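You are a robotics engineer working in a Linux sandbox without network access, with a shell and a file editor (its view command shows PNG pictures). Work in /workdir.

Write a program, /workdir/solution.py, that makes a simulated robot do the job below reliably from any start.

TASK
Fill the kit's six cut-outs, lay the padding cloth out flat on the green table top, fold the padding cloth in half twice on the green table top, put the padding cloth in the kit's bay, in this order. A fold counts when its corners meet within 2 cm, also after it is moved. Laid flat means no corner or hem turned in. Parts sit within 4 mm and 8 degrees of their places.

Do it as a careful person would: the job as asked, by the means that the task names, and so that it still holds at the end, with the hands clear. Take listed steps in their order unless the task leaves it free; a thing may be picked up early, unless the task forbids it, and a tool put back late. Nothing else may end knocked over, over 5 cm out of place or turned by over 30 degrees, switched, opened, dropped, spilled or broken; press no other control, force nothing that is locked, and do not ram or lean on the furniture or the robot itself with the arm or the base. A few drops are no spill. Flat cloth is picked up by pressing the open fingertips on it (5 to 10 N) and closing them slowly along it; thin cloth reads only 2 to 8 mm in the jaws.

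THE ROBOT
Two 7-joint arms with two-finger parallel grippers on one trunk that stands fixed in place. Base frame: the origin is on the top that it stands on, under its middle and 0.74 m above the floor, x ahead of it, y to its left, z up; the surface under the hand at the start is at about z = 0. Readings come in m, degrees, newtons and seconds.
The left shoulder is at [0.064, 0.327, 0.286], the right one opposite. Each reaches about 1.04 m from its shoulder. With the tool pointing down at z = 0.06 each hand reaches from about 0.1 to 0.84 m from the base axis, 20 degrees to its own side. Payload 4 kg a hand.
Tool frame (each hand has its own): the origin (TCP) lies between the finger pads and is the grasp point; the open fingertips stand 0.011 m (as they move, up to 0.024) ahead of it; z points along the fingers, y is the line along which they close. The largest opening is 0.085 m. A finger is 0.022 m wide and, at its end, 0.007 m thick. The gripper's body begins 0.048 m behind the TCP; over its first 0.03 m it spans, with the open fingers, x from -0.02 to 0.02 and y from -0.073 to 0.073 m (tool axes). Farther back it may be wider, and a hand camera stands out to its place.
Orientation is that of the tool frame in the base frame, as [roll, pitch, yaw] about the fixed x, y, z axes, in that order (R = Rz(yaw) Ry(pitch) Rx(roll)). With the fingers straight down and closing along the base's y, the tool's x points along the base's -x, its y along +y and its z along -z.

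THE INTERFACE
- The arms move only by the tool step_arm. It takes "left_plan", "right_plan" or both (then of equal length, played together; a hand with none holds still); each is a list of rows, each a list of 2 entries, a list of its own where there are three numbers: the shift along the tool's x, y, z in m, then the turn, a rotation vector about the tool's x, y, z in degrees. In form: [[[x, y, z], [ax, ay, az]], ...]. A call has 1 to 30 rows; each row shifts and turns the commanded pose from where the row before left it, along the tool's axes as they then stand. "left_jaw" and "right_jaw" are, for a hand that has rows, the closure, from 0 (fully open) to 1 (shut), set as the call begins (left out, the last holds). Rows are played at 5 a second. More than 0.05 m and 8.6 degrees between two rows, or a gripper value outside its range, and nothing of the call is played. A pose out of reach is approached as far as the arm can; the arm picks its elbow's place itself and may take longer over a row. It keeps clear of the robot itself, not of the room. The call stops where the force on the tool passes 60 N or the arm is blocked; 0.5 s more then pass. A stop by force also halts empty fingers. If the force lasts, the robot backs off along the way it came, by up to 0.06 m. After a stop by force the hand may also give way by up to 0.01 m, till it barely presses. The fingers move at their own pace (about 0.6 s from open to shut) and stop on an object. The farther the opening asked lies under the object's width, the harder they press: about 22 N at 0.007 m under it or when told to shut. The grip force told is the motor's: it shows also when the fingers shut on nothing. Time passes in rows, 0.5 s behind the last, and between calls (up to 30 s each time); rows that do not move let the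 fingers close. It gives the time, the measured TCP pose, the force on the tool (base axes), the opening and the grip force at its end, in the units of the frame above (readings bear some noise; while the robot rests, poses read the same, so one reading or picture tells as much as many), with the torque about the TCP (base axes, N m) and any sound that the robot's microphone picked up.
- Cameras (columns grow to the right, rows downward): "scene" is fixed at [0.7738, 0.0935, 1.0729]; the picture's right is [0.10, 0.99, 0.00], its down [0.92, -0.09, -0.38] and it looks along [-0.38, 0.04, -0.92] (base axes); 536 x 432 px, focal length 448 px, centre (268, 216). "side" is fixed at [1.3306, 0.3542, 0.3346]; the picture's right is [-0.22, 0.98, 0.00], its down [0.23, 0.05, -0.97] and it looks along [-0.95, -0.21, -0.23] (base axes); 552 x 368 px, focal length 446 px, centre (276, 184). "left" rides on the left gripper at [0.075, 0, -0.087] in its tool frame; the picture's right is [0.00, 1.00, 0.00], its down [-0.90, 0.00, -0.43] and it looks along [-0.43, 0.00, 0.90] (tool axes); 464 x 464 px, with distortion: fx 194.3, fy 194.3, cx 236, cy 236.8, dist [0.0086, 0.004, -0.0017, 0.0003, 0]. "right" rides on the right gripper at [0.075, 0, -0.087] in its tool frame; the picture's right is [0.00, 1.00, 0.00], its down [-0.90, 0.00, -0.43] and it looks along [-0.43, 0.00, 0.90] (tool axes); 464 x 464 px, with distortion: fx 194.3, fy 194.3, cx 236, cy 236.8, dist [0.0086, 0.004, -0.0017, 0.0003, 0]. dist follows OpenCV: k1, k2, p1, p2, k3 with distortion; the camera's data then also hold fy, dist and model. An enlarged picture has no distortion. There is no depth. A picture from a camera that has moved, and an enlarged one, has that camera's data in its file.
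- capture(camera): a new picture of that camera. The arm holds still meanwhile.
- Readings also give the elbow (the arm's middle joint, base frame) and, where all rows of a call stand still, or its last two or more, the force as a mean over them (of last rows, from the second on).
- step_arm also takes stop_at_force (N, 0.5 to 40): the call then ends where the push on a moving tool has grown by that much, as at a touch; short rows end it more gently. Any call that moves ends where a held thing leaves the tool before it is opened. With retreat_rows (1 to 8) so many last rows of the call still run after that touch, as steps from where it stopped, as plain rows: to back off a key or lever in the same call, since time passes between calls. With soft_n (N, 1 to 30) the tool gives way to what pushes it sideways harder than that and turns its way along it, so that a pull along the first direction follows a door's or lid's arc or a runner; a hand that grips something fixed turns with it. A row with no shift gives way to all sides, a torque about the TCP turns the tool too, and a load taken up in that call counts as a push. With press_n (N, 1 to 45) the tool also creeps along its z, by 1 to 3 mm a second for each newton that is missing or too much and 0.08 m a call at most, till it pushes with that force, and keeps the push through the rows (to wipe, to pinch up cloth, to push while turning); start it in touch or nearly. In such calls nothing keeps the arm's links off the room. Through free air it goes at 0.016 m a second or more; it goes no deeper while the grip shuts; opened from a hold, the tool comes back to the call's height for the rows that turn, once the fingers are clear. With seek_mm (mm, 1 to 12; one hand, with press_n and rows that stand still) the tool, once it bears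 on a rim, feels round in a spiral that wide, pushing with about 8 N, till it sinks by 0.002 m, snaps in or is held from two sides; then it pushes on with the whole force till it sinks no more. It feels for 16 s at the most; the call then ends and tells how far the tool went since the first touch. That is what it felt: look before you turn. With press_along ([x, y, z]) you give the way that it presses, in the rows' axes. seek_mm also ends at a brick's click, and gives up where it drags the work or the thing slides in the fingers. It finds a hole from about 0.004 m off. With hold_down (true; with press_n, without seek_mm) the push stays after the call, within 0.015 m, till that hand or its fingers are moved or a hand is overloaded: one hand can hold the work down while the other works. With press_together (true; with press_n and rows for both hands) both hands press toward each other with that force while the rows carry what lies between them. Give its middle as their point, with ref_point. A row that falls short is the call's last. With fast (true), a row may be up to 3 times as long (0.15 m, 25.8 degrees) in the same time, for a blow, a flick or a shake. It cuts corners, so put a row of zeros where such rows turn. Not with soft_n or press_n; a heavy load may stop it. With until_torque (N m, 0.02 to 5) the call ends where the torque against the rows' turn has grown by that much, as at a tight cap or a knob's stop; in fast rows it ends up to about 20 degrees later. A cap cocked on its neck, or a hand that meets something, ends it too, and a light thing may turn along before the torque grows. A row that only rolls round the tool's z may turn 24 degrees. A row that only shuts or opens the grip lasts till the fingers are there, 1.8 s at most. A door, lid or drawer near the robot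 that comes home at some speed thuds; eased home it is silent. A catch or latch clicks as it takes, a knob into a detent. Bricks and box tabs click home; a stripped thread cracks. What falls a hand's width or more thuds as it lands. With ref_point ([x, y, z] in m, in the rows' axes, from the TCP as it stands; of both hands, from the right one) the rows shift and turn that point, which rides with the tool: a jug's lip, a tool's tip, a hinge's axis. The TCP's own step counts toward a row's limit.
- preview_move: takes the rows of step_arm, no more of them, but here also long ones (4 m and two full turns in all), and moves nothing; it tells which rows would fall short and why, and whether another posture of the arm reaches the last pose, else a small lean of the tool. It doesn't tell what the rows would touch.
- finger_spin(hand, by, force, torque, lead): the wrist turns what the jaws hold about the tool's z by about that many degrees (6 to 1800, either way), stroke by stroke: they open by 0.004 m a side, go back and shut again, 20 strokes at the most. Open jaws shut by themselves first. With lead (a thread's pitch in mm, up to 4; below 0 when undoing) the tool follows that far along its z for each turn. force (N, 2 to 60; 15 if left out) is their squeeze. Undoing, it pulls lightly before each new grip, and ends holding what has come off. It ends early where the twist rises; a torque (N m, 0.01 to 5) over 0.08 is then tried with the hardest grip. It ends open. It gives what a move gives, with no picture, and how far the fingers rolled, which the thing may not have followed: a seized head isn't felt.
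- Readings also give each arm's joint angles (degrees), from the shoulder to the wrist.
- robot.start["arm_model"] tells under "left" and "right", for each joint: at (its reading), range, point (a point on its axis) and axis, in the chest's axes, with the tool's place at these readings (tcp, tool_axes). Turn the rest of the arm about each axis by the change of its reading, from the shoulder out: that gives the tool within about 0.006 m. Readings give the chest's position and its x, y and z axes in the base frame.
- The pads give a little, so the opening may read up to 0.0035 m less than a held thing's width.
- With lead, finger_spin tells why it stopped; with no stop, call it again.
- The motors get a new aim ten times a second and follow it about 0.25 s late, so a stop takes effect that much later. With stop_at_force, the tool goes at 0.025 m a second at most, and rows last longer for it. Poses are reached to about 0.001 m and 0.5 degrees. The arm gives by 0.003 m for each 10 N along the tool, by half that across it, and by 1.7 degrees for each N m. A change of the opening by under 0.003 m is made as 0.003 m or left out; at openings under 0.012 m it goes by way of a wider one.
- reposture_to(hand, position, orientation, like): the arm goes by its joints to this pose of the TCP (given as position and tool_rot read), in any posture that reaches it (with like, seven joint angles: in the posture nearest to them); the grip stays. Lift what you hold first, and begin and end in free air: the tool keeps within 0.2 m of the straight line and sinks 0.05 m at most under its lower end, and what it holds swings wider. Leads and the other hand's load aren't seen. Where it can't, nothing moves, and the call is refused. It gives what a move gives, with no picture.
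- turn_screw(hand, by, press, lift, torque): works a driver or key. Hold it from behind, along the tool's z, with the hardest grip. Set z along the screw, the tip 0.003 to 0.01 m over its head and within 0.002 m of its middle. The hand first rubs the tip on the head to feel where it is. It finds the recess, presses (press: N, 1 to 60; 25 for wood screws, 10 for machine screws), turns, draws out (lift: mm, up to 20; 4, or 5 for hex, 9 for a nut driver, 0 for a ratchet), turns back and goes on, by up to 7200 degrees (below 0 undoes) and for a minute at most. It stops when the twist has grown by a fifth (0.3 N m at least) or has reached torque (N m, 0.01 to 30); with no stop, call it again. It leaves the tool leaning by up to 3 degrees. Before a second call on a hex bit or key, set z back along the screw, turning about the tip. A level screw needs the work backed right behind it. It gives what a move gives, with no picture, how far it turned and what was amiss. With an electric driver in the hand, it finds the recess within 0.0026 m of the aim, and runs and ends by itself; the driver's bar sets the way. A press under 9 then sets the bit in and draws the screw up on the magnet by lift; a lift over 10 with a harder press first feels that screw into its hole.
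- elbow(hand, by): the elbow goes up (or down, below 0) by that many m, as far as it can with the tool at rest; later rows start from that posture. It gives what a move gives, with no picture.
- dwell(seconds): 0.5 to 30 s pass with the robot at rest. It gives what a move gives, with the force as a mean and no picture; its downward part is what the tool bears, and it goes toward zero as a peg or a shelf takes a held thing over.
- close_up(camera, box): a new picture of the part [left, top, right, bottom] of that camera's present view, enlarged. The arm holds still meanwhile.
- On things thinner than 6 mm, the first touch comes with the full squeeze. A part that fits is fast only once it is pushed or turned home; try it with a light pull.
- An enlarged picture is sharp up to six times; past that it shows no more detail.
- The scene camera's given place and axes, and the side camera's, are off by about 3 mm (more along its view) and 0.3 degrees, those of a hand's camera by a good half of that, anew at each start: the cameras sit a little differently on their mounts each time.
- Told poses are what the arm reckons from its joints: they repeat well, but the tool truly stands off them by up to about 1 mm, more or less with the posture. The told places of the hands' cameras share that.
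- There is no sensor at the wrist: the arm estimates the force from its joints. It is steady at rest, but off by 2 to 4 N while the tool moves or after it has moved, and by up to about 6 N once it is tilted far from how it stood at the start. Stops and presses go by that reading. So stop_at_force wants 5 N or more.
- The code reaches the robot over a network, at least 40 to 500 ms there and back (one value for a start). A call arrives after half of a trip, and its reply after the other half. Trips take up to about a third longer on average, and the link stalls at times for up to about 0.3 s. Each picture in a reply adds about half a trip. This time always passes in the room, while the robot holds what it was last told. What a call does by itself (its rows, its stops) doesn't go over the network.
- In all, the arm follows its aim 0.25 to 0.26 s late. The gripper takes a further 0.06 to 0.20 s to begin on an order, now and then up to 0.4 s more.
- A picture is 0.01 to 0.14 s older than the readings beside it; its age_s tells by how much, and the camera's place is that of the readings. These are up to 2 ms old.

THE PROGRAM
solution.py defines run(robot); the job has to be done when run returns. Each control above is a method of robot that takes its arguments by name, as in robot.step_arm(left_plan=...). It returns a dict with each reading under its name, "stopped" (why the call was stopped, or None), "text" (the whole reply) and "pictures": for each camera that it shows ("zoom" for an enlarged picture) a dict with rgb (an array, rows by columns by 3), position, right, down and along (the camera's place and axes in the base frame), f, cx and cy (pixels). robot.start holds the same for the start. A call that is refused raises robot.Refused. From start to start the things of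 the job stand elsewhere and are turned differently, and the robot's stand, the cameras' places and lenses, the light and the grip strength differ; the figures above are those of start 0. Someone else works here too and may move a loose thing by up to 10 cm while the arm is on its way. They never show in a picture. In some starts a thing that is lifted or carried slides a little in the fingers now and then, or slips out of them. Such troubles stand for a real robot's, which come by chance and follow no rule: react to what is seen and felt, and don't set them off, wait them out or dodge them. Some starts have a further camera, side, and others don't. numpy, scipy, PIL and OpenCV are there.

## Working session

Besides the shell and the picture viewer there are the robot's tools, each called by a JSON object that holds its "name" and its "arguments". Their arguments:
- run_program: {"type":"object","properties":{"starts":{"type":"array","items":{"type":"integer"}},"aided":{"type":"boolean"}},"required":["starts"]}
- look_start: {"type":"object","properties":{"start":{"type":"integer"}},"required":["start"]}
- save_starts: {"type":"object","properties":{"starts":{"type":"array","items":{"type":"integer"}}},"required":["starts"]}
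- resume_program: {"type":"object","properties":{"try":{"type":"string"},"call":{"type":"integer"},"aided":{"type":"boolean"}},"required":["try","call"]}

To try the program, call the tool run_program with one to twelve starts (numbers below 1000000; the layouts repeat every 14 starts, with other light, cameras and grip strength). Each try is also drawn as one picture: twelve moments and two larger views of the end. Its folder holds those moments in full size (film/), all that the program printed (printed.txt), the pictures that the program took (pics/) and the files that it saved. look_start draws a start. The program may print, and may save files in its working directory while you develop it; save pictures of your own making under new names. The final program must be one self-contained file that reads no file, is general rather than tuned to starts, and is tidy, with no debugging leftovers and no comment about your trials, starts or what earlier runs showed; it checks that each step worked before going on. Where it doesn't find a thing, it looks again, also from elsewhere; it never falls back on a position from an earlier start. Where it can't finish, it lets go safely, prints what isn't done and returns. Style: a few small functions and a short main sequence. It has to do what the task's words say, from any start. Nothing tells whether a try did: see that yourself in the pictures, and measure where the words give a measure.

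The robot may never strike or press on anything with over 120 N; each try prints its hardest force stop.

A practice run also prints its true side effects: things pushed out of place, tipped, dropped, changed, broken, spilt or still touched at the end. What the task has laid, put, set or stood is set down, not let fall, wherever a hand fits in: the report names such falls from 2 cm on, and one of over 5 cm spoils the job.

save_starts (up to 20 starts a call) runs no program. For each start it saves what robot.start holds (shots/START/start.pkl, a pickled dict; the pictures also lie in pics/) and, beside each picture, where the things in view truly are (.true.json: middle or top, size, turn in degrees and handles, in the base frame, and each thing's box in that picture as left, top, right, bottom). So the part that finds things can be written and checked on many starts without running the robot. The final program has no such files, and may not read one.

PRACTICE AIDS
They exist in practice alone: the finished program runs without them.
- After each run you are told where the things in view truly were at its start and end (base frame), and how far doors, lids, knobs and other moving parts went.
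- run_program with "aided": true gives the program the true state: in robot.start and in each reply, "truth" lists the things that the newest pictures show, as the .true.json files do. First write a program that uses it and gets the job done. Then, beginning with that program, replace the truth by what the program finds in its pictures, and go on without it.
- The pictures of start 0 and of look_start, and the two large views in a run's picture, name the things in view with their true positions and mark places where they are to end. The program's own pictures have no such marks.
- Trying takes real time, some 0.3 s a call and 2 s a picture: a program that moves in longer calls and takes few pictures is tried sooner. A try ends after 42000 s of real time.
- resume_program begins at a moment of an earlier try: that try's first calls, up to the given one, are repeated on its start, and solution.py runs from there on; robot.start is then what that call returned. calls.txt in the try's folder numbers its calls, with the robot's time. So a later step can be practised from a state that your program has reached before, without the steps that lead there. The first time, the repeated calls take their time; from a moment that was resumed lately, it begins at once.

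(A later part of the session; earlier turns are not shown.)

```bash
cd /workdir && cat src/b_eyes.py src/c_kit.py
```

```text
# ---------------------------------------------------------------- pictures

class Picture:
    """A camera picture with its place in the room; colours are relative to the table's green."""

    def __init__(self, data, green=1.0):
        self.rgb = (np.asarray(data["rgb"], np.float32) + 2) / np.float32(green)
        self.position = np.array(data["position"])
        self.axes = np.array([data["right"], data["down"], data["along"]]).T
        self.focal = np.array([data["f"], data.get("fy") or data["f"]])
        self.centre = np.array([data["cx"], data["cy"]])
        self.dist = data.get("dist")

    def pixels(self, points):
        seen = (np.asarray(points, float) - self.position) @ self.axes
        flat = seen[..., :2] / np.maximum(seen[..., 2:], 1e-3)
        if self.dist is not None:
            k1, k2, p1, p2, k3 = self.dist
            x, y = np.clip(flat[..., 0], -3, 3), np.clip(flat[..., 1], -3, 3)
            r = x * x + y * y
            scale = 1 + r * (k1 + r * (k2 + r * k3))
            flat = np.stack([x * scale + 2 * p1 * x * y + p2 * (r + 2 * x * x),
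                             y * scale + 2 * p2 * x * y + p1 * (r + 2 * y * y)], -1)
        return self.centre + self.focal * flat

    def colours(self, points, blur=0.8):
        """The log colours at a grid of points; NaN where the picture does not show them."""
        uv = np.clip(self.pixels(points), -9, 9999).astype(np.float32)
        image = np.log(cv2.GaussianBlur(self.rgb, (0, 0), blur))
        return cv2.remap(image, uv[..., 0], uv[..., 1], cv2.INTER_LINEAR, borderValue=[np.nan] * 3)


class Plan:
    """A picture redrawn as seen from above, on a level plane; rows run along y, columns along x."""

    def __init__(self, picture, centre, half, cell, z=0.0):
        self.cell, self.z = cell, z
        steps = np.arange(-round(half / cell), round(half / cell) + 1) * cell
        self.xy = np.asarray(centre) + np.dstack(np.meshgrid(steps, steps))
        red, green, blue = np.moveaxis(picture.colours(raised(self.xy, z)), -1, 0)
        self.seen = np.isfinite(green)
        self.light, self.red, self.blue = green, red - green, blue - green

    def mask(self, colour):
        red, blue = self.red, self.blue
        return {"green": (abs(red) < 0.16) & (abs(blue) < 0.2),
                "orange": (red > 0.78) & (blue < -0.3),
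                "red": (red > 0.7) & (blue > -0.3),
                "yellow": (red > 0.25) & (red < 0.78) & (blue < -0.22),
                "silver": (red > 0.08) & (red < 0.5) & (abs(blue) < 0.3) & (self.light > 0.2),
                "blue": (blue > 0.35) & (red < 0.25)}[colour]

    def disc(self, radius):
        size = 2 * round(radius / self.cell) + 1
        return cv2.getStructuringElement(cv2.MORPH_ELLIPSE, (size, size))

    def grown(self, mask, by):
        return cv2.dilate(mask.astype(np.uint8), self.disc(by)) > 0

    def blobs(self, mask, bridge):
        """The mask's connected patches, largest first, with gaps up to bridge closed."""
        closed = cv2.morphologyEx(mask.astype(np.uint8), cv2.MORPH_CLOSE, self.disc(bridge / 2))
        _, labels, stats, _ = cv2.connectedComponentsWithStats(closed)
        return [labels == 1 + i for i in np.argsort(-stats[1:, 4])[:40]]

    def matches(self, feature, shapes, yaws, margin=0.002):
        """Yields the score, place and yaw of each match of some (polygon, value) pairs, best first."""
        radius = max(length(shape).max() for shape, _ in shapes)
        size = int(np.ceil((radius + margin) / self.cell))
        feature = np.nan_to_num(feature.astype(np.float32))
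        feature += np.float32(0.01) * (np.indices(feature.shape).sum(0) % 2)
        best, best_yaw = -1, 0
        for yaw in yaws:
            drawing = np.zeros((2 * size + 1,) * 2, np.float32)
            for shape, value in shapes:
                corners = np.round((turned(shape, yaw) / self.cell + size) * 16).astype(np.int32)
                cv2.fillPoly(drawing, [corners], value, shift=4)
            scores = cv2.matchTemplate(feature, cv2.GaussianBlur(drawing, (0, 0), 1), cv2.TM_CCOEFF_NORMED)
            best, best_yaw = np.maximum(best, scores), np.where(scores > best, yaw, best_yaw)
        places = self.xy[size:-size, size:-size]
        while True:
            cell = np.unravel_index(best.argmax(), best.shape)
            yield best[cell], places[cell], best_yaw[cell]
            best[length(places - places[cell]) < 1.5 * radius] = -1

    def within(self, polygon):
        corners = np.round((polygon - self.xy[0, 0]) / self.cell).astype(np.int32)
        return cv2.fillPoly(np.zeros(self.seen.shape, np.uint8), [corners], 1) > 0


class Rig(Arms):
    """The arms together with the cameras on their hands."""

    def __init__(self, robot):
        super().__init__(robot)
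        self.green = {}
        self.sideways = {hand: 0.0 for hand in SIDE}

    def picture(self, hand, point=None, radius=None):
        """A hand camera's whole view, or an enlargement of what lies round a point."""
        pose = self.pose(hand)
        rotation = tool_rotation(pose.yaw, pose.tilt)
        if point is None:
            data = self.call("capture", camera=hand)["pictures"][hand]
        else:
            x, y, z = rotation.inv().apply(point - raised(pose.xy, pose.z)) - (0.075, 0, -0.087)
            scale = 194.3 / max(0.903 * z - 0.43 * x, 0.05)
            middle = np.clip((236, 236.8) + scale * np.array([y, -0.903 * x - 0.43 * z]), 20, 444)
            frame = np.clip([*middle - scale * radius, *middle + scale * radius], 0, 464)
            data = self.call("close_up", camera=hand, box=frame.tolist())["pictures"]["zoom"]
        picture = Picture(data, self.green.get(hand, 1.0))
        picture.position -= rotation.apply([0, self.sideways[hand], 0])
        return picture

    def look(self, hand, point, yaw, radius, above=0.072, aside=0.055):
        """Brings a hand's camera over a point and takes an enlarged picture of it."""
        there = Pose(point[:2] + aside * unit(yaw), point[2] + above, yaw)
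        if length(np.hstack(self.pose(hand))[:4] - np.hstack(there[:3])) > 0.002:
            self.go(hand, there, settle=1)
        return self.picture(hand, point, radius)

    def calibrate(self, hand):
        """Learns how a camera sees the table's green, and how far it sits off the jaws' middle."""
        green = table_green(self.picture(hand))
        if green is None:
            return False
        self.green[hand], pose = green, self.pose(hand)
        rotation, tcp = tool_rotation(pose.yaw, pose.tilt), raised(pose.xy, pose.z)
        across, along = np.meshgrid(np.arange(-200, 201) * 0.0001, np.linspace(-0.005, 0.02, 25))
        fingers = tcp + rotation.apply(np.c_[np.full(across.size, 0.011), across.ravel(), along.ravel()])
        colours = self.picture(hand, fingers.mean(0), 0.025).colours(fingers.reshape(*across.shape, 3), 2)
        edges = np.minimum(length(np.diff(colours, axis=1)), 0.05) ** 2
        mirrored = sum(np.convolve(row, row) for row in edges)
        self.sideways[hand] += (mirrored[299:500].argmax() - 100) * 0.00005
        dev.log("calibrated", hand, green, self.sideways)  #dev
        return True


def table_green(picture):
    rgb = cv2.GaussianBlur(picture.rgb, (0, 0), 1.5).reshape(-1, 3)
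    green = (rgb[:, 0] < 0.9 * rgb[:, 1]) & (rgb[:, 2] < rgb[:, 1]) & (rgb[:, 1] > 25)
    return np.median(rgb[green], 0) if green.mean() > 0.03 else None


def edge_samples(polygon, spacing=0.002):
    """Points along a counter-clockwise polygon's sides, and the outward normals there."""
    points, normals = [], []
    for start, end in zip(polygon, np.roll(polygon, -1, 0)):
        count = max(round(length(end - start) / spacing) - 1, 1)
        points += list(np.linspace(start, end, count + 2)[1:-1])
        normals += [unit(heading(end - start) - 90)] * count
    return np.array(points), np.array(normals)


def fit_edges(picture, edges, xy, yaw, top, foot, faint):
    """Shifts and turns an upright shape onto its outline; also tells the share of it that fits."""
    for span in (0.004, 0.0022, 0.0022):
        arms, normals = turned(edges[0], yaw), turned(edges[1], yaw)
        facing = np.sum((picture.position[:2] - xy - arms) * normals, 1) > 0
        offsets = np.arange(span, -span, -0.0001)
        grid = np.concatenate([(xy + arms)[:, None] + offsets[:, None] * normals[:, None],
                               np.where(facing, foot, top)[:, None, None] + 0 * offsets[:, None]], 2)
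        colours = np.nan_to_num(picture.colours(grid, blur=1.3))
        change = length(colours[:, 6:] - colours[:, :-6])
        peaks = (change[:, 1:-1] >= change[:, :-2]) & (change[:, 1:-1] > change[:, 2:])
        peaks &= change[:, 1:-1] > np.maximum(faint * change.max(1, keepdims=True), 0.09)
        found, out = peaks.any(1), offsets[4 + peaks.argmax(1)]
        lever = arms[:, 0] * normals[:, 1] - arms[:, 1] * normals[:, 0]
        moves = np.c_[normals, lever / 0.03, np.ones(len(out))]
        model = np.vstack([moves[found], np.diag([0.01, 0.01, 0.3, 1])])
        wanted = np.r_[out[found], 0, 0, 0, 0] * 1000
        shift = least_squares(lambda p: model @ p - wanted, np.zeros(4),
                              loss="cauchy", f_scale=span * 120).x / 1000
        xy, yaw = xy + shift[:2], yaw + np.degrees(shift[2] / 0.03)
    return xy, yaw, np.mean(found & (abs(moves @ shift - out) < 0.0007))


# ---------------------------------------------------------------- the kit and its parts

def circle(radius):
    return radius * unit(np.arange(0, 360, 10)).T


def box(x0, x1, y0, y1):
    return np.array([[x0, y0], [x1, y0], [x1, y1], [x0, y1]])


def angle_shape(size, thickness):
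    low, high, inner = -size / 2, size / 2, thickness - size / 2
    return np.array([[low, low], [high, low], [high, inner], [inner, inner], [inner, high], [low, high]])


def plate_edges():
    """The outer sides and the ends of a buckle's two side plates."""
    sides = [((0.017 * s, y), (s, 0)) for s in (1, -1) for y in np.linspace(-0.02, 0.02, 13)]
    ends = [((x * s, 0.024 * e), (0, e))
            for s in (1, -1) for e in (1, -1) for x in (0.0149, 0.0153, 0.0157)]
    return tuple(np.array(column, float) for column in zip(*sides + ends))


Place = namedtuple("Place", "xy yaw")
Kind = namedtuple("Kind", "name colour drawing edges top foot width grip_z grasps hole slot")
COIL = Kind(
    name="coil", colour="orange", drawing=[(circle(0.027), 1), (circle(0.004), 0)],
    edges=edge_samples(circle(0.004)), top=0.025, foot=0.025, width=0.055, grip_z=0.029,
    grasps=[Place((0, 0), 90), Place((0, 0), 270)], hole=circle(0.0287), slot=-0.0664)
BUCKLE = Kind(
    name="buckle", colour="silver",
    drawing=[(box(-0.017, 0.017, -0.023, 0.023), 0.7), (box(-0.013, 0.013, -0.011, 0.017), -0.5),
             (box(-0.013, 0.013, -0.017, -0.011), -1.5)],
    edges=plate_edges(), top=0.016, foot=0.004, width=0.034, grip_z=0.031,
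    grasps=[Place((0, 0), 90), Place((0, 0), 270)], hole=box(-0.018, 0.018, -0.025, 0.025), slot=0.0065)
GUARD = Kind(
    name="guard", colour="red", drawing=[(angle_shape(0.04, 0.005), 1)],
    edges=edge_samples(angle_shape(0.04, 0.005)), top=0.035, foot=0.0, width=0.005, grip_z=0.0375,
    grasps=[Place((-0.0175, 0.005), 90), Place((-0.0175, 0.005), 270),
            Place((0.005, -0.0175), 0), Place((0.005, -0.0175), 180)],
    hole=angle_shape(0.042, 0.007), slot=0.0752)
KINDS = (COIL, BUCKLE, GUARD)
ROWS = (-0.1405, -0.0718)
TRAY, BAY_MIDDLE = box(-0.115, 0.115, -0.185, 0.185), (0, 0.076)
FOAM_TOP, HOLE_FLOOR, BAY_FLOOR, CARRY_Z = 0.024, 0.016, 0.004, 0.096
VIEWS = (Pose((0.52, 0.14), 0.33, 180), Pose((0.42, 0.02), 0.3, 90), Pose((0.53, 0.42), 0.35, 215),
         Pose((0.5, 0.2), 0.3, 270), Pose((0.38, -0.12), 0.3, 150), Pose((0.68, 0.3), 0.3, 150))


def views(rig):
    """Yields pictures of the table from one viewpoint after another."""
    for view in VIEWS:
        pose = rig.pose("left")
        rig.go("left", Pose(pose.xy, max(pose.z, 0.13)), view, gap=0.0)
        if "left" in rig.green or rig.calibrate("left"):
            yield rig.picture("left")


def find_tray(rig):
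    """The tray's place, from the pattern of cut-outs in its foam and the blue bay beside them."""
    middle = np.array([0, np.mean(ROWS)])
    foam = [(box(-0.108, 0.108, -0.072, 0.076), 0.6)]
    foam += [(kind.hole + (kind.slot, row) - middle, -1) for kind in KINDS for row in ROWS]
    for picture in views(rig):
        plan = Plan(picture, (0.45, 0.3), 0.55, 0.003, FOAM_TOP)
        score, xy, yaw = next(plan.matches(np.clip(plan.light, -1, 0.5), foam, range(0, 360, 3)))
        bay = length(plan.xy - xy - turned(BAY_MIDDLE - middle, yaw)) < 0.07
        dev.log("tray", score, xy - turned(middle, yaw), yaw)  #dev
        if score > 0.4 and plan.mask("blue")[bay].sum() > 0.4 * bay.sum():
            return Place(xy - turned(middle, yaw), yaw)
    raise Failed("the kit's tray was not found")


def in_tray(tray, xy):
    return bool(np.all(abs(turned(xy - tray.xy, -tray.yaw)) < TRAY.max(0)))


def ground(tray, xy):
    """The height of what a loose part would stand on at a place."""
    if not in_tray(tray, xy):
        return 0.0
    return FOAM_TOP if turned(xy - tray.xy, -tray.yaw)[1] < -0.028 else BAY_FLOOR


def slot_place(tray, kind, row):
    return Place(tray.xy + turned((kind.slot, row), tray.yaw), tray.yaw)


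def part_matches(plan, kind, step):
    feature = np.clip(plan.light, -1.5, 0.7) if kind is BUCKLE else plan.mask(kind.colour)
    return plan.matches(feature, kind.drawing, [0] if kind is COIL else range(0, 360, step))


def spot_parts(picture, kind, tray):
    """Yields the score and rough place of whatever looks like a loose part of a kind."""
    plan = Plan(picture, (0.4, 0.15), 0.5, 0.002, kind.top * 0.8)
    table = plan.mask("green") | plan.mask("yellow")
    foreign = np.any([plan.mask(each) for each in ("orange", "red", "yellow") if each != kind.colour], 0)
    slots = np.array([slot_place(tray, each, row).xy for each in KINDS for row in ROWS])
    for score, xy, _ in itertools.islice(part_matches(plan, kind, 15), 25):
        distance = length(plan.xy - xy)
        core, ring = distance < 0.02, abs(distance - 0.048) < 0.012
        if score < 0.35 or table[core].mean() > 0.8 or kind is BUCKLE and foreign[core].mean() > 0.12:
            continue
        if in_tray(tray, xy):
            if length(slots - xy).min() > 0.018:
                yield score - (0.25 if kind is BUCKLE else 0), xy
        elif table[ring].mean() > 0.5:
            yield score, xy


def loose_parts(rig, kind, tray):
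    """Yields places to try for a loose part, each with its picture; doubtful ones come last."""
    doubtful = []
    for picture in views(rig):
        for score, xy in spot_parts(picture, kind, tray):
            if score > 0.55:
                yield xy, picture
            else:
                doubtful.append((score, xy, picture))
    for _, xy, picture in sorted(doubtful, key=lambda spot: -spot[0])[:8]:
        yield xy, picture


def free_spot(picture, near):
    """A bare place on the table that both hands get to."""
    plan = Plan(picture, (0.4, 0.1), 0.4, 0.004)
    bare = cv2.morphologyEx(plan.mask("green").astype(np.uint8), cv2.MORPH_CLOSE, plan.disc(0.004))
    room = cv2.distanceTransform(bare, cv2.DIST_L2, 5) * plan.cell
    room *= (abs(reach("left", plan.xy) - 0.47) < 0.15) & (abs(reach("right", plan.xy) - 0.5) < 0.17)
    if room.max() < 0.045:
        raise Failed("there is no bare place on the table to set a part down")
    merit = np.minimum(room, 0.07) - 0.03 * length(plan.xy - near)
    return plan.xy.reshape(-1, 2)[merit.argmax()]


def measure_part(picture, kind, guess, radius, base):
    """The exact place of an upright part near a guess, or None."""
    score, xy, yaw = next(part_matches(Plan(picture, guess, radius, 0.001, base + kind.top), kind, 4))
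    xy, yaw, share = fit_edges(picture, kind.edges, xy, yaw, base + kind.top, base + kind.foot, 0.35)
    measure_part.dbg = score, share  #dev
    if kind is BUCKLE:  # the black gap beside the cam tells its two ends apart
        across = np.linspace((-0.009, -0.0145), (0.009, -0.0145), 9)
        ends = picture.colours(raised(xy + turned([across, -across], yaw), base + kind.top))
        yaw += 180 * (ends[0].mean() > ends[1].mean())
    return Place(xy, yaw) if score > 0.5 and share > 0.55 else None


def measure_hole(picture, kind, guess, radius):
    """An empty cut-out's exact place, or None."""
    plan = Plan(picture, guess.xy, radius, 0.001, FOAM_TOP)
    score, xy, yaw = next(plan.matches(plan.light, [(kind.hole, -1)], guess.yaw + np.arange(-6, 7, 2)))
    xy, yaw, share = fit_edges(picture, edge_samples(kind.hole), xy, yaw, FOAM_TOP, FOAM_TOP, 0.1)
    measure_hole.dbg = score, share  #dev
    return Place(xy, guess.yaw if kind is COIL else yaw) if score > 0.6 and share > 0.5 else None
```

```bash
cd /workdir && cat src/d_fill.py dev/x2.py dev/dev.py
```

```text
# ---------------------------------------------------------------- filling the cut-outs

def opening(kind):
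    return kind.width + 0.02


def strain(hand, xy, yaw):
    """A cost that grows as a yaw nears the end of the wrist's range."""
    turn = abs(wrap(yaw - easy_yaw(hand, xy)))
    return turn / 100 + max(turn - 125, 0) / 5 + max(turn - 155, 0) * 3


def choose_grasp(rig, hand, picture, kind, part, base, slot):
    """The grasp with most room for fingers and wrist: TCP pose, grasp, whether cloth is in its way."""
    plan = Plan(picture, part.xy, 0.06, 0.001, base + 0.012)
    own = plan.grown(plan.within(part.xy + turned(kind.drawing[0][0], part.yaw)), 0.008)
    clutter, cloth = plan.seen & ~own & ~plan.mask("green"), plan.mask("yellow")
    cloth = cv2.morphologyEx(cloth.astype(np.uint8), cv2.MORPH_OPEN, plan.disc(0.002)) > 0
    span = opening(kind) / 2 + 0.009
    options = []
    for yaw, grasp in itertools.product(range(0, 180, 15) if kind is COIL else [part.yaw], kind.grasps):
        xy = part.xy + turned(grasp.xy, yaw)
        pose = Pose(xy, base + kind.grip_z, fitting_yaw(hand, xy, yaw + grasp.yaw))
        swept = plan.within(xy + turned(box(-0.014, 0.014, -span, span), pose.yaw))
        cost = clutter[swept].sum() / 20 + cloth[swept].sum() / 2 + strain(hand, xy, pose.yaw)
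        cost += strain(hand, slot.xy, slot.yaw + grasp.yaw) if hand == "left" else 0
        options.append((cost, pose, grasp, cloth[swept].sum() > 20))
    options.sort(key=lambda option: option[0])
    near_body = min(reach(each, part.xy) for each in SIDE) < 0.24 or length(part.xy) < 0.22
    for _, pose, grasp, covered in options[:8]:
        if not near_body or rig.can({hand: [pose._replace(z=CARRY_Z), pose]}):
            return pose, grasp, covered
    raise Failed(f"a {kind.name} lies where the hand cannot get at it")


def study(rig, hand, kind, xy, base, slot):
    """Looks at a part until the hand has measured it from the yaw at which it will take it."""
    yaw, radius = fitting_yaw(hand, xy, rig.pose(hand).yaw), 0.08
    yaw = np.clip(yaw, easy_yaw(hand, xy) - 60, easy_yaw(hand, xy) + 60)
    for _ in range(5):
        picture = rig.look(hand, raised(xy, base + kind.top), yaw, radius, aside=0.055 * (hand == "left"))
        part = measure_part(picture, kind, xy, radius, base)
        dev.log("  study", hand, kind.name, xy, yaw, part, measure_part.dbg); dev.keep("part", name=kind.name, c=xy)  #dev
        if part is None:
            return None
        pose, grasp, covered = choose_grasp(rig, hand, picture, kind, part, base, slot)
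        if radius < 0.08 and length(part.xy - xy) < 0.005 and abs(pose.yaw - yaw) < 16:
            break
        xy, yaw, radius = part.xy, pose.yaw, 0.058
    return part, pose, grasp, covered


def take(rig, hand, kind, part, pose, base):
    """Takes a part up; gives how far along the fingers' width it sits off the TCP, or None."""
    rig.go(hand, pose._replace(z=rig.pose(hand).z), pose._replace(z=base + kind.top + 0.038), gap=opening(kind))
    again = measure_part(rig.picture(hand, raised(part.xy, base + kind.top), 0.06), kind, part.xy, 0.06, base)
    dev.log("  again", None if again is None else (again.xy - part.xy) * 1000, measure_part.dbg); dev.keep("again", name=kind.name, c=part.xy)  #dev
    if again and length(again.xy - part.xy) > 0.008:
        return None
    if rig.go(hand, pose, step=0.005, stop_at_force=8):
        along = (pose.xy - rig.pose(hand).xy) @ unit(pose.yaw)
        rig.grip([hand], 0)
        dev.log("  grip", rig.gap(hand), along * 1000, dev.inhand(rig, hand))  #dev
        if abs(rig.gap(hand) - kind.width) < 0.0035 and rig.rise([hand], CARRY_Z + base):
            return along
    rig.grip([hand], opening(kind))
    rig.rise([hand], CARRY_Z + base)
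    return None


def holds(rig, hand, kind):
    return abs(rig.gap(hand) - kind.width) < 0.0035


def set_down(rig, hand, kind, xy):
    """Stands the held part on a bare place of the table."""
    yaw = np.clip(rig.pose(hand).yaw, easy_yaw(hand, xy) - 120, easy_yaw(hand, xy) + 120)
    rig.go(hand, Pose(xy, rig.pose(hand).z, yaw), Pose(xy, kind.grip_z + 0.02))
    if holds(rig, hand, kind):
        rig.go(hand, Pose(xy, kind.grip_z - 0.002), step=0.004, stop_at_force=6)
    rig.grip([hand], opening(kind))
    rig.rise([hand], CARRY_Z)


def insert(rig, kind, grasp, along, hole):
    """Lowers the held part into a cut-out, feels for it if it meets the rim, and lets go."""
    yaw = fitting_yaw("left", hole.xy, hole.yaw + grasp.yaw)
    seat = Pose(hole.xy + turned(grasp.xy, hole.yaw) - along * unit(yaw), HOLE_FLOOR + kind.grip_z, yaw)
    rig.go("left", seat._replace(z=CARRY_Z), seat._replace(z=seat.z + 0.022))
    if holds(rig, "left", kind):
        rig.go("left", seat._replace(z=seat.z + 0.015))
        dev.log("  above", turned(rig.pose("left").xy - seat.xy, -yaw) * 1000, rig.pose("left").yaw - yaw, dev.inhand(rig, "left"))  #dev
        rig.go("left", seat._replace(z=seat.z - 0.003), step=0.002, stop_at_force=6)
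        dev.log("  in", (rig.pose("left").z - seat.z) * 1000)  #dev
        if rig.pose("left").z > seat.z + 0.004:
            reply = rig.grip(["left"], 0, press_n=8, seek_mm=4)
            dev.log("  SEEK", (rig.pose("left").z - seat.z) * 1000, turned(rig.pose("left").xy - seat.xy, -yaw) * 1000, reply["text"][:260])  #dev
    rig.grip(["left"], kind.width + 0.012)
    rig.rise(["left"], CARRY_Z + 0.01)


def misfit(rig, kind, hole):
    """None if a part sits in the cut-out, else where to look for the part."""
    top = raised(hole.xy, HOLE_FLOOR + kind.top)
    picture = rig.look("left", top, rig.pose("left").yaw, 0.05)
    part = measure_part(picture, kind, hole.xy, 0.05, HOLE_FLOOR)
    dev.log("  seated", None if part is None else (turned(part.xy - hole.xy, -hole.yaw) * 1000, wrap(part.yaw - hole.yaw)), measure_part.dbg, dev.nearest(hole.xy)); dev.keep("seated", name=kind.name, c=hole.xy)  #dev
    if part and length(part.xy - hole.xy) < 0.0022 and (kind is COIL or abs(wrap(part.yaw - hole.yaw, 0, 180)) < 5):
        return None
    return part.xy if part else hole.xy


def fill(rig, tray, kind, row):
    """Puts a part of a kind into its cut-out in a row; gives the tray's place as last seen."""
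    stray = None
    for _ in range(8):
        slot = slot_place(tray, kind, row)
        for xy, picture in loose_parts(rig, kind, tray):
            spare = free_spot(picture, xy)
            xy, stray = xy if stray is None else stray, None
            base, hand = ground(tray, xy), "left" if reach("left", xy) > 0.275 else "right"
            if hand == "right":
                rig.park("left")
                rig.go("right", Pose(spare, 0.3, 200), gap=0.0)
                if "right" not in rig.green:
                    rig.calibrate("right")
            found = study(rig, hand, kind, xy, base, slot)
            if found:
                break
            rig.park(*{hand} - {"left"})
        else:
            raise Failed(f"no loose {kind.name} was found")
        part, pose, grasp, covered = found
        if covered: dev.log("COVERED")  #dev
        along = take(rig, hand, kind, part, pose, base)
        if along is not None and (hand == "right" or base == FOAM_TOP):
            set_down(rig, hand, kind, spare)
        elif along is not None:
            picture = rig.look(hand, raised(slot.xy, FOAM_TOP), fitting_yaw(hand, slot.xy, slot.yaw + grasp.yaw), 0.058)
            if not holds(rig, hand, kind):
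                continue
            hole = measure_hole(picture, kind, slot, 0.058)
            dev.log("  hole", None if hole is None else ((hole.xy - slot.xy) * 1000, hole.yaw), measure_hole.dbg); dev.keep("hole", name=kind.name, c=slot.xy)  #dev
            if hole is None:
                set_down(rig, hand, kind, spare)
                tray = find_tray(rig)
                continue
            insert(rig, kind, grasp, along, hole)
            stray = misfit(rig, kind, hole)
            if stray is None:
                return tray
        rig.park(*{hand} - {"left"})
    raise Failed(f"a {kind.name} could not be seated")

def run(robot):
    rig=Rig(robot); rig.park('right','left')
    try:
        tray=find_tray(rig)
        for kind in KINDS:
            for row in ROWS:
                dev.log('FILL',kind.name,row); tray=fill(rig,tray,kind,row)
        rig.park('left'); dev.log('DONE calls',dev.N)
    except Failed as e: dev.log('FAILED',e)
    dev.log('real',dev.time.time()-dev.T0)
import numpy as np, pickle, time, cv2
truth=None; T0=time.time(); arms=None; N=[0]; last=None
np.set_printoptions(precision=4,suppress=True,linewidth=200)
def fmt(a):
    if isinstance(a,(float,np.floating)): return '%.4g'%a
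    if isinstance(a,(tuple,list)): return '['+' '.join(map(fmt,a))+']'
    if isinstance(a,dict): return '{'+' '.join(f'{k}:{fmt(v)}' for k,v in a.items())+'}'
    return str(a)
def log(*a):
    with open('log.txt','a') as f: print('%5.0f'%(arms.reading['time'] if arms else 0),*map(fmt,a),file=f)
def called(a,control,reply):
    global truth,arms,last
    arms=a; N[0]+=1
    if 'truth' in reply: truth=reply['truth']
    if control in('close_up','capture'): last=list(reply['pictures'].values())[0]
    if reply['stopped']: log('   stopped:',reply['stopped'][:130])
def things(name): return [t for t in truth or [] if t['name']==name]
def keep(tag,**k):
    r={x:v for x,v in arms.reading.items() if x not in('pictures','text','truth')}
    with open('data.pkl','ab') as f: pickle.dump(dict(tag=tag,pic=last,truth=truth,reading=r,**k),f)
def load(d):
    L=[]
    with open(d+'/data.pkl','rb') as f:
        while True:
            try: L.append(pickle.load(f))
            except EOFError: return L
def save(name,rgb): cv2.imwrite(name,np.clip(rgb,0,255).astype(np.uint8)[...,::-1] if rgb.ndim==3 else np.clip(rgb,0,255).astype(np.uint8))
def short(a,paths):
    for h,p in paths.items():
        q=a.pose(h); e=np.linalg.norm(np.hstack(q)[:3]-np.hstack(p[-1][:2]))
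        if e>0.0135: log('   short',h,e,np.hstack(p[-1][:2]),p[-1].yaw,'at',np.hstack(q),a.reading[h+'_joint angles'])
PARTS=('lashing coil','small cam buckle','edge guard')
def nearest(xy):
    L=[t for t in truth or [] if t['name'] in PARTS]
    if not L: return None
    t=min(L,key=lambda t:np.linalg.norm(np.array(t['centre'][:2])-xy)); return t['centre'],t['yaw'],t['tilt']
def inhand(rig,h):
    p=rig.pose(h); t=nearest(p.xy)
    if t is None: return None
    d=np.array(t[0][:2])-p.xy; y=np.radians(p.yaw); return np.round(1000*np.array([d@[np.cos(y),np.sin(y)],d@[-np.sin(y),np.cos(y)],p.z-t[0][2]]),1),t[2]
```

```bash
cd /workdir && cat dev/cl.py dev/lib.py dev/zm.sh dev/mont.py dev/last.sh; ls runs; cat runs/041_start3/log.txt | head -80
```

```text
from lib import *
RES=0.001
def ang(v): return np.degrees(np.arctan2(v[1],v[0]))
def nrm(v): return v/np.linalg.norm(v)
def clothmask(rgb):
    c=cv2.GaussianBlur(rgb.astype(np.float32),(0,0),0.8); R,G,B=c[...,0],c[...,1],c[...,2]; S=R+G+B+10
    return ((R>G*1.0)&((R-B)/S>0.17)&((G-B)/S>0.085)&(G>0.55*R)).astype(np.uint8)
def outline(pic,c,half=0.3,z=0.002,name=None):
    o=ortho(pic,c,half,RES,z); m=clothmask(o)
    m=cv2.morphologyEx(m,cv2.MORPH_OPEN,np.ones((2,2),np.uint8))
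    cs,_=cv2.findContours(m,cv2.RETR_EXTERNAL,cv2.CHAIN_APPROX_NONE)
    k=max(cs,key=cv2.contourArea)[:,0].astype(float)
    if name: save(name,o)
    return A(c[:2])+np.c_[(k[:,0]+0.5)*RES-half,half-(k[:,1]+0.5)*RES]
def corner(K,i):
    n=len(K); L=[]
    for s in(1,-1):
        P=K[(i+s*np.arange(60))%n]; d=np.linalg.norm(P-K[i],axis=1); P=P[(d>0.005)&(d<0.035)]
        m=P.mean(0); v=np.linalg.svd(P-m)[2][0]; v*=np.sign(v@(m-K[i])); L.append((m,v))
    t=np.linalg.lstsq(np.c_[L[0][1],-L[1][1]],L[1][0]-L[0][0],rcond=None)[0]; tip=L[0][0]+t[0]*L[0][1]
    if np.linalg.norm(tip-K[i])>0.008: tip=K[i]
    return tip,L[0][1],L[1][1]
def look(b,h,c,z,yaw,rad,name=None):
    yaw=fit(h,c,yaw); p=A(c[:2])+0.06*unit(yaw)
    b.go(**{h:([*p,z],yaw)})
    return outline(b.zoom(h,[*c[:2],0],rad),c,rad,name=name)
def pinch(b,T,w=0.042,F=9,snap=None,z=0.026):
    """T: hand -> (xy,yaw)"""
    j=1-w/0.085; J={h+'_jaw':j for h in T}
    b.go(**{h:([*v[0],0.06],*v[1:]) for h,v in T.items()},kw=J)
    b.go(**{h:([*v[0],z],*v[1:]) for h,v in T.items()},step=0.02)
    b.jaw(**{h:j for h in T},n=5,kw=dict(press_n=F))
    b.jaw(**{h:1-0.005/0.085 for h in T},n=2,kw=dict(press_n=F))
    b.go(**{h:(b.pos(h)+[0,0,0.0022],*v[1:]) for h,v in T.items()})
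    b.jaw(**{h:1 for h in T},n=1)
    for h in T: b.show(h,'shut')
def hem(h,tip,hd,k,inset=0.016,off=0.0,prefer=None):
    p=tip+hd*inset+k*off
    return p,fit(h,p,ang(hd),180) if prefer is None else wrap(ang(hd),prefer,180)
def near(K,p): return int(np.argmin(np.linalg.norm(K-A(p[:2]),axis=1)))
def sharp(K,p,r=0.012):
    n=len(K); I=[i for i in range(n) if np.linalg.norm(K[i]-A(p[:2]))<r]
    return max(I,key=lambda i:np.linalg.norm(K[i]-(K[(i+12)%n]+K[i-12])/2))
def uv(u,v): return u*unit(45)+v*unit(135)
def touv(C): return np.round(np.c_[C[:,:2]@unit(45),C[:,:2]@unit(135),C[:,2]],3).tolist()
def cl(b,tag=''):
    t=b.things('padding cloth')
    if not t: log('   cloth not in view'); return None
    t=t[0]; C=A(t['own_corners']); log('  ',tag,'uv',touv(C),t['lies_open'],t['top_z']); return C
def away(b): b.go(left=([0.55,0.4,0.36],180),right=([0.5,-0.45,0.33],180))
def tipat(p,z,tilt):
    """TCP position that puts the shut fingertips at (p,z) with the given tilt vector"""
    R=Rot.from_rotvec([-tilt[1],tilt[0],0],degrees=True); return A([*p,z])+R.apply([0,0,0.0235])
import numpy as np, cv2, time, pickle, json, glob, os
from scipy.spatial.transform import Rotation as Rot, Slerp
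A=np.array
def log(*a):
    with open('log.txt','a') as f: print(*a,file=f)
def down(yaw,pitch=0,roll=0):
    return Rot.from_euler('xyz',[180,0,180+yaw],degrees=True)*Rot.from_euler('yx',[pitch,roll],degrees=True)
def unit(deg): return A([np.cos(np.radians(deg)),np.sin(np.radians(deg))])
def project(pic,P):
    d=np.asarray(P,float)-pic['position']
    z=d@pic['along']; x=d@pic['right']/z; y=d@pic['down']/z
    if 'dist' in pic:
        k1,k2,p1,p2,k3=pic['dist']; r=x*x+y*y; s=1+r*(k1+r*(k2+r*k3))
        x,y=x*s+2*p1*x*y+p2*(r+2*x*x), y*s+p1*(r+2*y*y)+2*p2*x*y
    return np.stack([pic['cx']+pic['f']*x,pic['cy']+pic.get('fy',pic['f'])*y],-1)
def ortho(pic,c,half,res,z=0,yaw=0):
    """image columns along unit(yaw), rows along -unit(yaw+90)"""
    hx,hy=(half,half) if np.isscalar(half) else half
    a,b=np.meshgrid(np.arange(-hx,hx,res)+res/2,-(np.arange(-hy,hy,res)+res/2))
    xy=A(c[:2])+a[...,None]*unit(yaw)+b[...,None]*unit(yaw+90)
    uv=project(pic,np.dstack([xy,np.full(a.shape,z)])).astype(np.float32)
    return cv2.remap(pic['rgb'],uv[...,0],uv[...,1],cv2.INTER_LINEAR)
def loadpic(f):
    p=json.load(open(f[:-4]+'.json')); p={k:(A(v) if isinstance(v,list) else v) for k,v in p.items()}
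    p['rgb']=cv2.imread(f)[...,::-1].copy(); return p
def save(f,rgb): cv2.imwrite(f,rgb[...,::-1] if rgb.ndim==3 else rgb)
SIDE={'left':1,'right':-1}
def wrap(a,c=0,per=360): return (a-c+per/2)%per-per/2+c
def azim(h,p): return np.degrees(np.arctan2(p[1]-0.33*SIDE[h],p[0]-0.06))
def fit(h,p,yaw,per=360): return wrap(yaw,azim(h,p)+180,per)
def lean(h,p):
    d=A(p[:2])-[0.062,0.33*SIDE[h]]; r=np.linalg.norm(d)
    for phi in sorted(range(-50,51),key=abs):
        rw=r-0.31*np.sin(np.radians(phi)); dz=p[2]+0.31*np.cos(np.radians(phi))-0.286; D=np.hypot(rw,dz)
        if not 0.262<D<0.715: continue
        up=np.degrees(np.arctan2(rw,dz)-np.arccos((0.421**2+D*D-0.315**2)/(2*0.421*D)))
        bend=np.degrees(np.arccos((D*D-0.421**2-0.315**2)/(2*0.421*0.315)))
        if up>8 and 180-up-bend-phi<110: break
    return A([d[1],-d[0],0])/r*phi
class Bot:
    def __init__(s,robot):
        s.robot=robot; s.r=robot.start; s.truth=robot.start.get('truth'); s.cmd={}; s.loose=set(); s.cams=dict(robot.start.get('pictures',{}))
    def pos(s,h): return A(s.r[h+'_position'])
    def rot(s,h): return Rot.from_euler('xyz',s.r[h+'_tool_rot'],degrees=True)
    def yaw(s,h):
        qq=(s.rot(h)*down(0).inv()).as_quat(); y=np.degrees(2*np.arctan2(qq[2],qq[3]))
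        q=s.r[h+'_joint angles']
        c=azim(h,s.pos(h))+180-SIDE[h]*q[6]
        return (y-c+180)%360-180+c
    def posture(s,h,p,yaw):
        a=azim(h,p); like=[-SIDE[h]*a,30,0,90,0,70,SIDE[h]*(a+180-yaw)]
        r=s.call('reposture_to',hand=h,position=list(map(float,p)),orientation=[180,0,float(wrap(180+yaw))],like=list(map(float,like)))
        s.cmd[h]=(A(p,float),down(yaw),yaw); return r
    def home(s):
        H={'right':([0.4,-0.35,0.4],180),'left':([0.42,0.3,0.4],180)}
        s.go(**H)
        for h in H: s.posture(h,*H[h])
    def tidy(s):
        for h in SIDE:
            q=s.r[h+'_joint angles']; log('   q',h,q)
            if q[1]<3 or abs(q[2])>60:
                p=[0.52,0.3*SIDE[h],0.36]; s.posture(h,p,180)
    def aim(s,h): return s.cmd.get(h) or (s.pos(h),s.rot(h),s.yaw(h))
    def call(s,name,**k):
        r=getattr(s.robot,name)(**k)
        if 'left_position' in r: s.r=r
        if 'truth' in r: s.truth=r['truth']
        if r['stopped']: log('   stopped:',r['stopped'][:110])
        return r
    def go(s,step=0.04,ang=8,tail=0,kw={},**T):
        """T: hand -> list of (p,yaw[,tilt vector xy in degrees]) waypoints"""
        T={h:(w if isinstance(w,list) else [w]) for h,w in T.items()}
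        cur={h:s.aim(h) for h in T}
        plans={h:[] for h in T}
        for i in range(len(next(iter(T.values())))):
            seg={}
            for h in T:
                p,R,y=cur[h][:3]; w=T[h][i]; p1=A(w[0],float); y1=w[1] if len(w)>1 and w[1] is not None else y
                t0=(R*down(y).inv()).as_rotvec(degrees=True)
                t1=A([-w[2][1],w[2][0],0.]) if len(w)>2 else lean(h,p1)
                seg[h]=(p,p1,y,y1,t0,t1)
            m=max(max(1,int(np.ceil(max(np.linalg.norm(p1-p)/step,np.hypot(y1-y,np.linalg.norm(t1-t0))/ang)))) for p,p1,y,y1,t0,t1 in seg.values())
            for h,(p,p1,y,y1,t0,t1) in seg.items():
                R=cur[h][1]
                for k in range(1,m+1):
                    Rn=Rot.from_rotvec(t0+(t1-t0)*k/m,degrees=True)*down(y+(y1-y)*k/m)
                    plans[h].append([R.inv().apply((p1-p)/m).tolist(),np.degrees((R.inv()*Rn).as_rotvec()).tolist()]); R=Rn
                cur[h]=(p1,R,y1)
        for h in T: plans[h]+=[[[0,0,0],[0,0,0]]]*tail
        N=len(plans[h])
        for a in range(0,N,30):
            r=s.call('step_arm',**{h+'_plan':plans[h][a:a+30] for h in T},**kw)
            if r['stopped']: break
        for h in T:
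            e=np.linalg.norm(s.pos(h)-cur[h][0])
            if e>0.008 and not r['stopped']: log('   short',h,round(e,3),cur[h][0],s.r[h+'_joint angles'],s.pos(h))
            s.cmd[h]=None if r['stopped'] or e>0.012 or 'press_n' in kw or h in s.loose else cur[h]
            if 'press_n' in kw: s.loose.add(h)
            elif s.pos(h)[2]>0.035: s.loose.discard(h)
        return r
    def jaw(s,n=4,kw={},**J):
        k={}
        for h,v in J.items(): k[h+'_plan']=[[[0,0,0],[0,0,0]]]*n; k[h+'_jaw']=v
        if 'press_n' in kw:
            for h in J: s.cmd[h]=None; s.loose.add(h)
        return s.call('step_arm',**k,**kw)
    def cap(s,cam):
        p=s.call('capture',camera=cam)['pictures'][cam]; s.cams[cam]=p; return p
    def model(s,cam):
        if cam in('left','right'):
            R=s.rot(cam)
            return dict(position=s.pos(cam)+R.apply([0.075,0,-0.087]),right=R.apply([0,1,0]),down=R.apply([-0.9026,0,-0.4305]),along=R.apply([-0.4305,0,0.9026]),f=194.3,cx=236,cy=236.8)
        if cam not in s.cams: s.cap(cam)
        return s.cams[cam]
    def zoom(s,cam,P,rad):
        m=s.model(cam); u,v=project(m,P); k=m['f']*rad/((A(P)-m['position'])@m['along'])
        H,W=m['rgb'].shape[:2] if 'rgb' in m else (464,464)
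        return s.call('close_up',camera=cam,box=[float(np.clip(x,0,n)) for x,n in((u-k,W),(v-k,H),(u+k,W),(v+k,H))])['pictures']['zoom']
    def show(s,h,tag=''):
        r=s.r; log(tag,h,'t',r['time'],'p',r[h+'_position'],'rot',r[h+'_tool_rot'],'F',r[h+'_wrist_force'],'gap',r[h+'_finger_gap'],r[h+'_grasp_force'])
    def things(s,name): return [t for t in s.truth if t['name']==name]
def cloth(b):
    t=b.things('padding cloth')
    if not t: log('   cloth not in view'); return None
    t=t[0]; log('   cloth',t['own_corners'],'open',t['lies_open'],'top',t['top_z'],{k:v for k,v in t.items() if k not in('name','centre','corners','own_corners','lies_open','top_z')}); return A(t['own_corners'])
def tipz(gap): return np.interp(gap,[0,0.02,0.043,0.055,0.07,0.085],[0.0235,0.0233,0.022,0.020,0.0165,0.0105])
#!/bin/bash
# montage of the last run's own pictures
d=${RUN:-$(ls -d /workdir/runs/* | tail -1)}; cd $d/pics
f=$(ls *.png | grep -v '^000_' | grep "${PAT:-.}" | tail -${3:-99}); echo $f
python3 /workdir/dev/mont.py /workdir/dev/m1.png ${1:-4} ${2:-0.7} $f
import sys, cv2, numpy as np
def mont(ims, cols, out, scale=1):
    h=max(i.shape[0] for i in ims); w=max(i.shape[1] for i in ims)
    rows=(len(ims)+cols-1)//cols
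    M=np.zeros((rows*h,cols*w,3),np.uint8)
    for k,i in enumerate(ims):
        r,c=divmod(k,cols); M[r*h:r*h+i.shape[0],c*w:c*w+i.shape[1]]=i
    if scale!=1: M=cv2.resize(M,None,fx=scale,fy=scale,interpolation=cv2.INTER_AREA if scale<1 else cv2.INTER_CUBIC)
    cv2.imwrite(out,M)
if __name__=='__main__':
    mont([cv2.imread(f) for f in sys.argv[4:]],int(sys.argv[2]),sys.argv[1],float(sys.argv[3]))
#!/bin/bash
d=$(ls -d /workdir/runs/* | tail -1); echo $d; cat $d/log.txt | cut -c1-220; tail -1 $d/calls.txt; date
002_start0
003_start0
004_start0
005_start0
006_start0
008_start0
008_start2
008_start4
009_start0
010_start0
011_start0
012_start0
013_start0
014_start0
015_start0
016_start0
017_start0
018_start0
019_start0
020_start0
021_start0
022_start0
023_start0
024_start0
025_start0
026_start0
027_start0
028_start0
029_start0
030_start0
031_start0
032_start0
033_start0
034_start0
035_start0
036_start0
037_start0
038_start0
039_start0
040_start1
040_start10
040_start11
040_start13
040_start3
040_start5
040_start6
040_start7
040_start8
040_start9
041_start1
041_start10
041_start11
041_start13
041_start3
041_start6
   15 calibrated left [ 85.8322 111.0327  88.5006] {left:-0.00075 right:0}
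   15 tray 0.6268 [0.3019 0.543 ] 90
   15 FILL coil -0.1405
   21   study left coil [0.37  0.214] 179.7 [[0.3681 0.214 ] -1.183e-21] [0.8989 1]
   25   study left coil [0.3681 0.214 ] 90 [[0.3675 0.2137] 0] [0.9042 1]
   30   study left coil [0.3675 0.2137] 255 [[0.3675 0.2145] 0] [0.9074 1]
   36   study left coil [0.3675 0.2145] 90 [[0.3673 0.2137] 0] [0.9029 1]
   41   study left coil [0.3673 0.2137] 255 [[0.3676 0.2145] 6.859e-22] [0.9095 0.9722]
   47   again [-0.3304 -1.0656] [0.8935 1]
   51   grip 0.0544 -0.06511 [[-1.6 -0.1 16.4] 0]
   55   hole [[-2.5625 -2.1021] 90] [0.813 0.8194]
   58   above [ 0.5224 -0.4021] -0.09991 [[-1.8 -0.1 16.9] 0]
   61    stopped: stopped in row 9 (left hand): the force on the tool changed by as much as was asked; the commanded pose now lies on the row's line
   61   in 0.2
   65   seated [[ 0.3108 -0.6931] -90] [0.906 1] [[0.441 0.475 0.029] -51 0]
   65 FILL coil -0.0718
   82 calibrated right [ 86.5745 112.4628  92.4461] {left:-0.00075 right:0.0009}
   85   study right coil [0.12  0.134] 203.1 [[0.1181 0.1357] 1.149e-35] [0.8678 1]
   85 preview every row is in reach
   88   study right coil [0.1181 0.1357] 240 [[0.1178 0.1355] 0] [0.8681 0.8889]
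   88 preview every row is in reach
   90   study right coil [0.1178 0.1355] 270 [[0.1177 0.1356] -7.446e-20] [0.8566 0.9167]
   90 preview every row is in reach
   92   again [-0.2759 -0.4426] [0.9067 0.7778]
   96   grip 0.0544 0.3642 [[ 0.2  0.  16. ] 0]
  102    stopped: stopped in row 6 (right hand): the force on the tool changed by as much as was asked; the commanded pose now lies on the row's lin
  121   study left coil [0.144 0.014] 89.7 [[0.1406 0.0159] 0] [0.9073 1]
  121 preview every row is in reach
  123   study left coil [0.1406 0.0159] 90 [[0.1406 0.0159] 0] [0.9106 1]
  123 preview every row is in reach
  124   again [-0.5432 -0.2776] [0.9038 1]
  129   grip 0.0544 0.3412 [[-0.5  1.1 16.3] 0]
  133    short left 0.2889 [0.3187 0.4766 0.096 ] 180 at [  0.2165   0.2064   0.0967 127.5004   0.3837  -0.3358] [-18.5 43.1 -86.5 144.9 60 51.7 -61.6]
  133   hole None [0.3039 0.1111]
  143 tray 0.5601 [0.3019 0.543 ] 90
  152   study left coil [0.238 0.052] 89.9 [[0.2354 0.0532] 0] [0.9055 1]
  153   study left coil [0.2354 0.0532] 90 [[0.2353 0.053 ] 0] [0.907 1]
  155   again [-0.1016 -0.3662] [0.8907 1]
  159   grip 0.0544 -0.1087 [[ 0.2  1.  16. ] 0]
  163   hole [[-1.8338 -1.182 ] 90] [0.8007 0.8194]
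  166   above [ 0.3075 -0.382 ] 0.2 [[-0.6  0.8 16.8] 0]
  169    stopped: stopped in row 9 (left hand): the force on the tool changed by as much as was asked; the commanded pose now lies on the row's line
  169   in 0.1
  173   seated [[0.0446 0.7869] -90] [0.905 1] [[0.372 0.474 0.029] -73 0]
  173 FILL buckle -0.1405
  193 reposture left [-48.1 47.1 -80.3 56.5 48 105.6 -10.4]
  205    short right 0.09363 [0.198 0.332 0.088] 200.2 at [  0.256    0.3051   0.1564 199.9079  -0.6339  -1.1867] [76.5 55.8 10.8 44.9 -8.9 78.6 -48.9]
  205   study right buckle [0.198 0.332] 200.2 [[0.2009 0.3302] 82.85] [0.713 0.7632]
  205 preview right hand would fall short: row 1, 2 (row 1: the arm would meet the other arm; short by 0.086 m and 27.0 degrees; another posture of the arm reaches 
  205 preview right hand would fall short: row 1, 2, 3, 4 (row 1: the arm would meet the other arm; short by 0.028 m and 50.0 degrees; no clear posture reaches the 
  205 FAILED a buckle lies where the hand cannot get at it
  205 real 155.8
```

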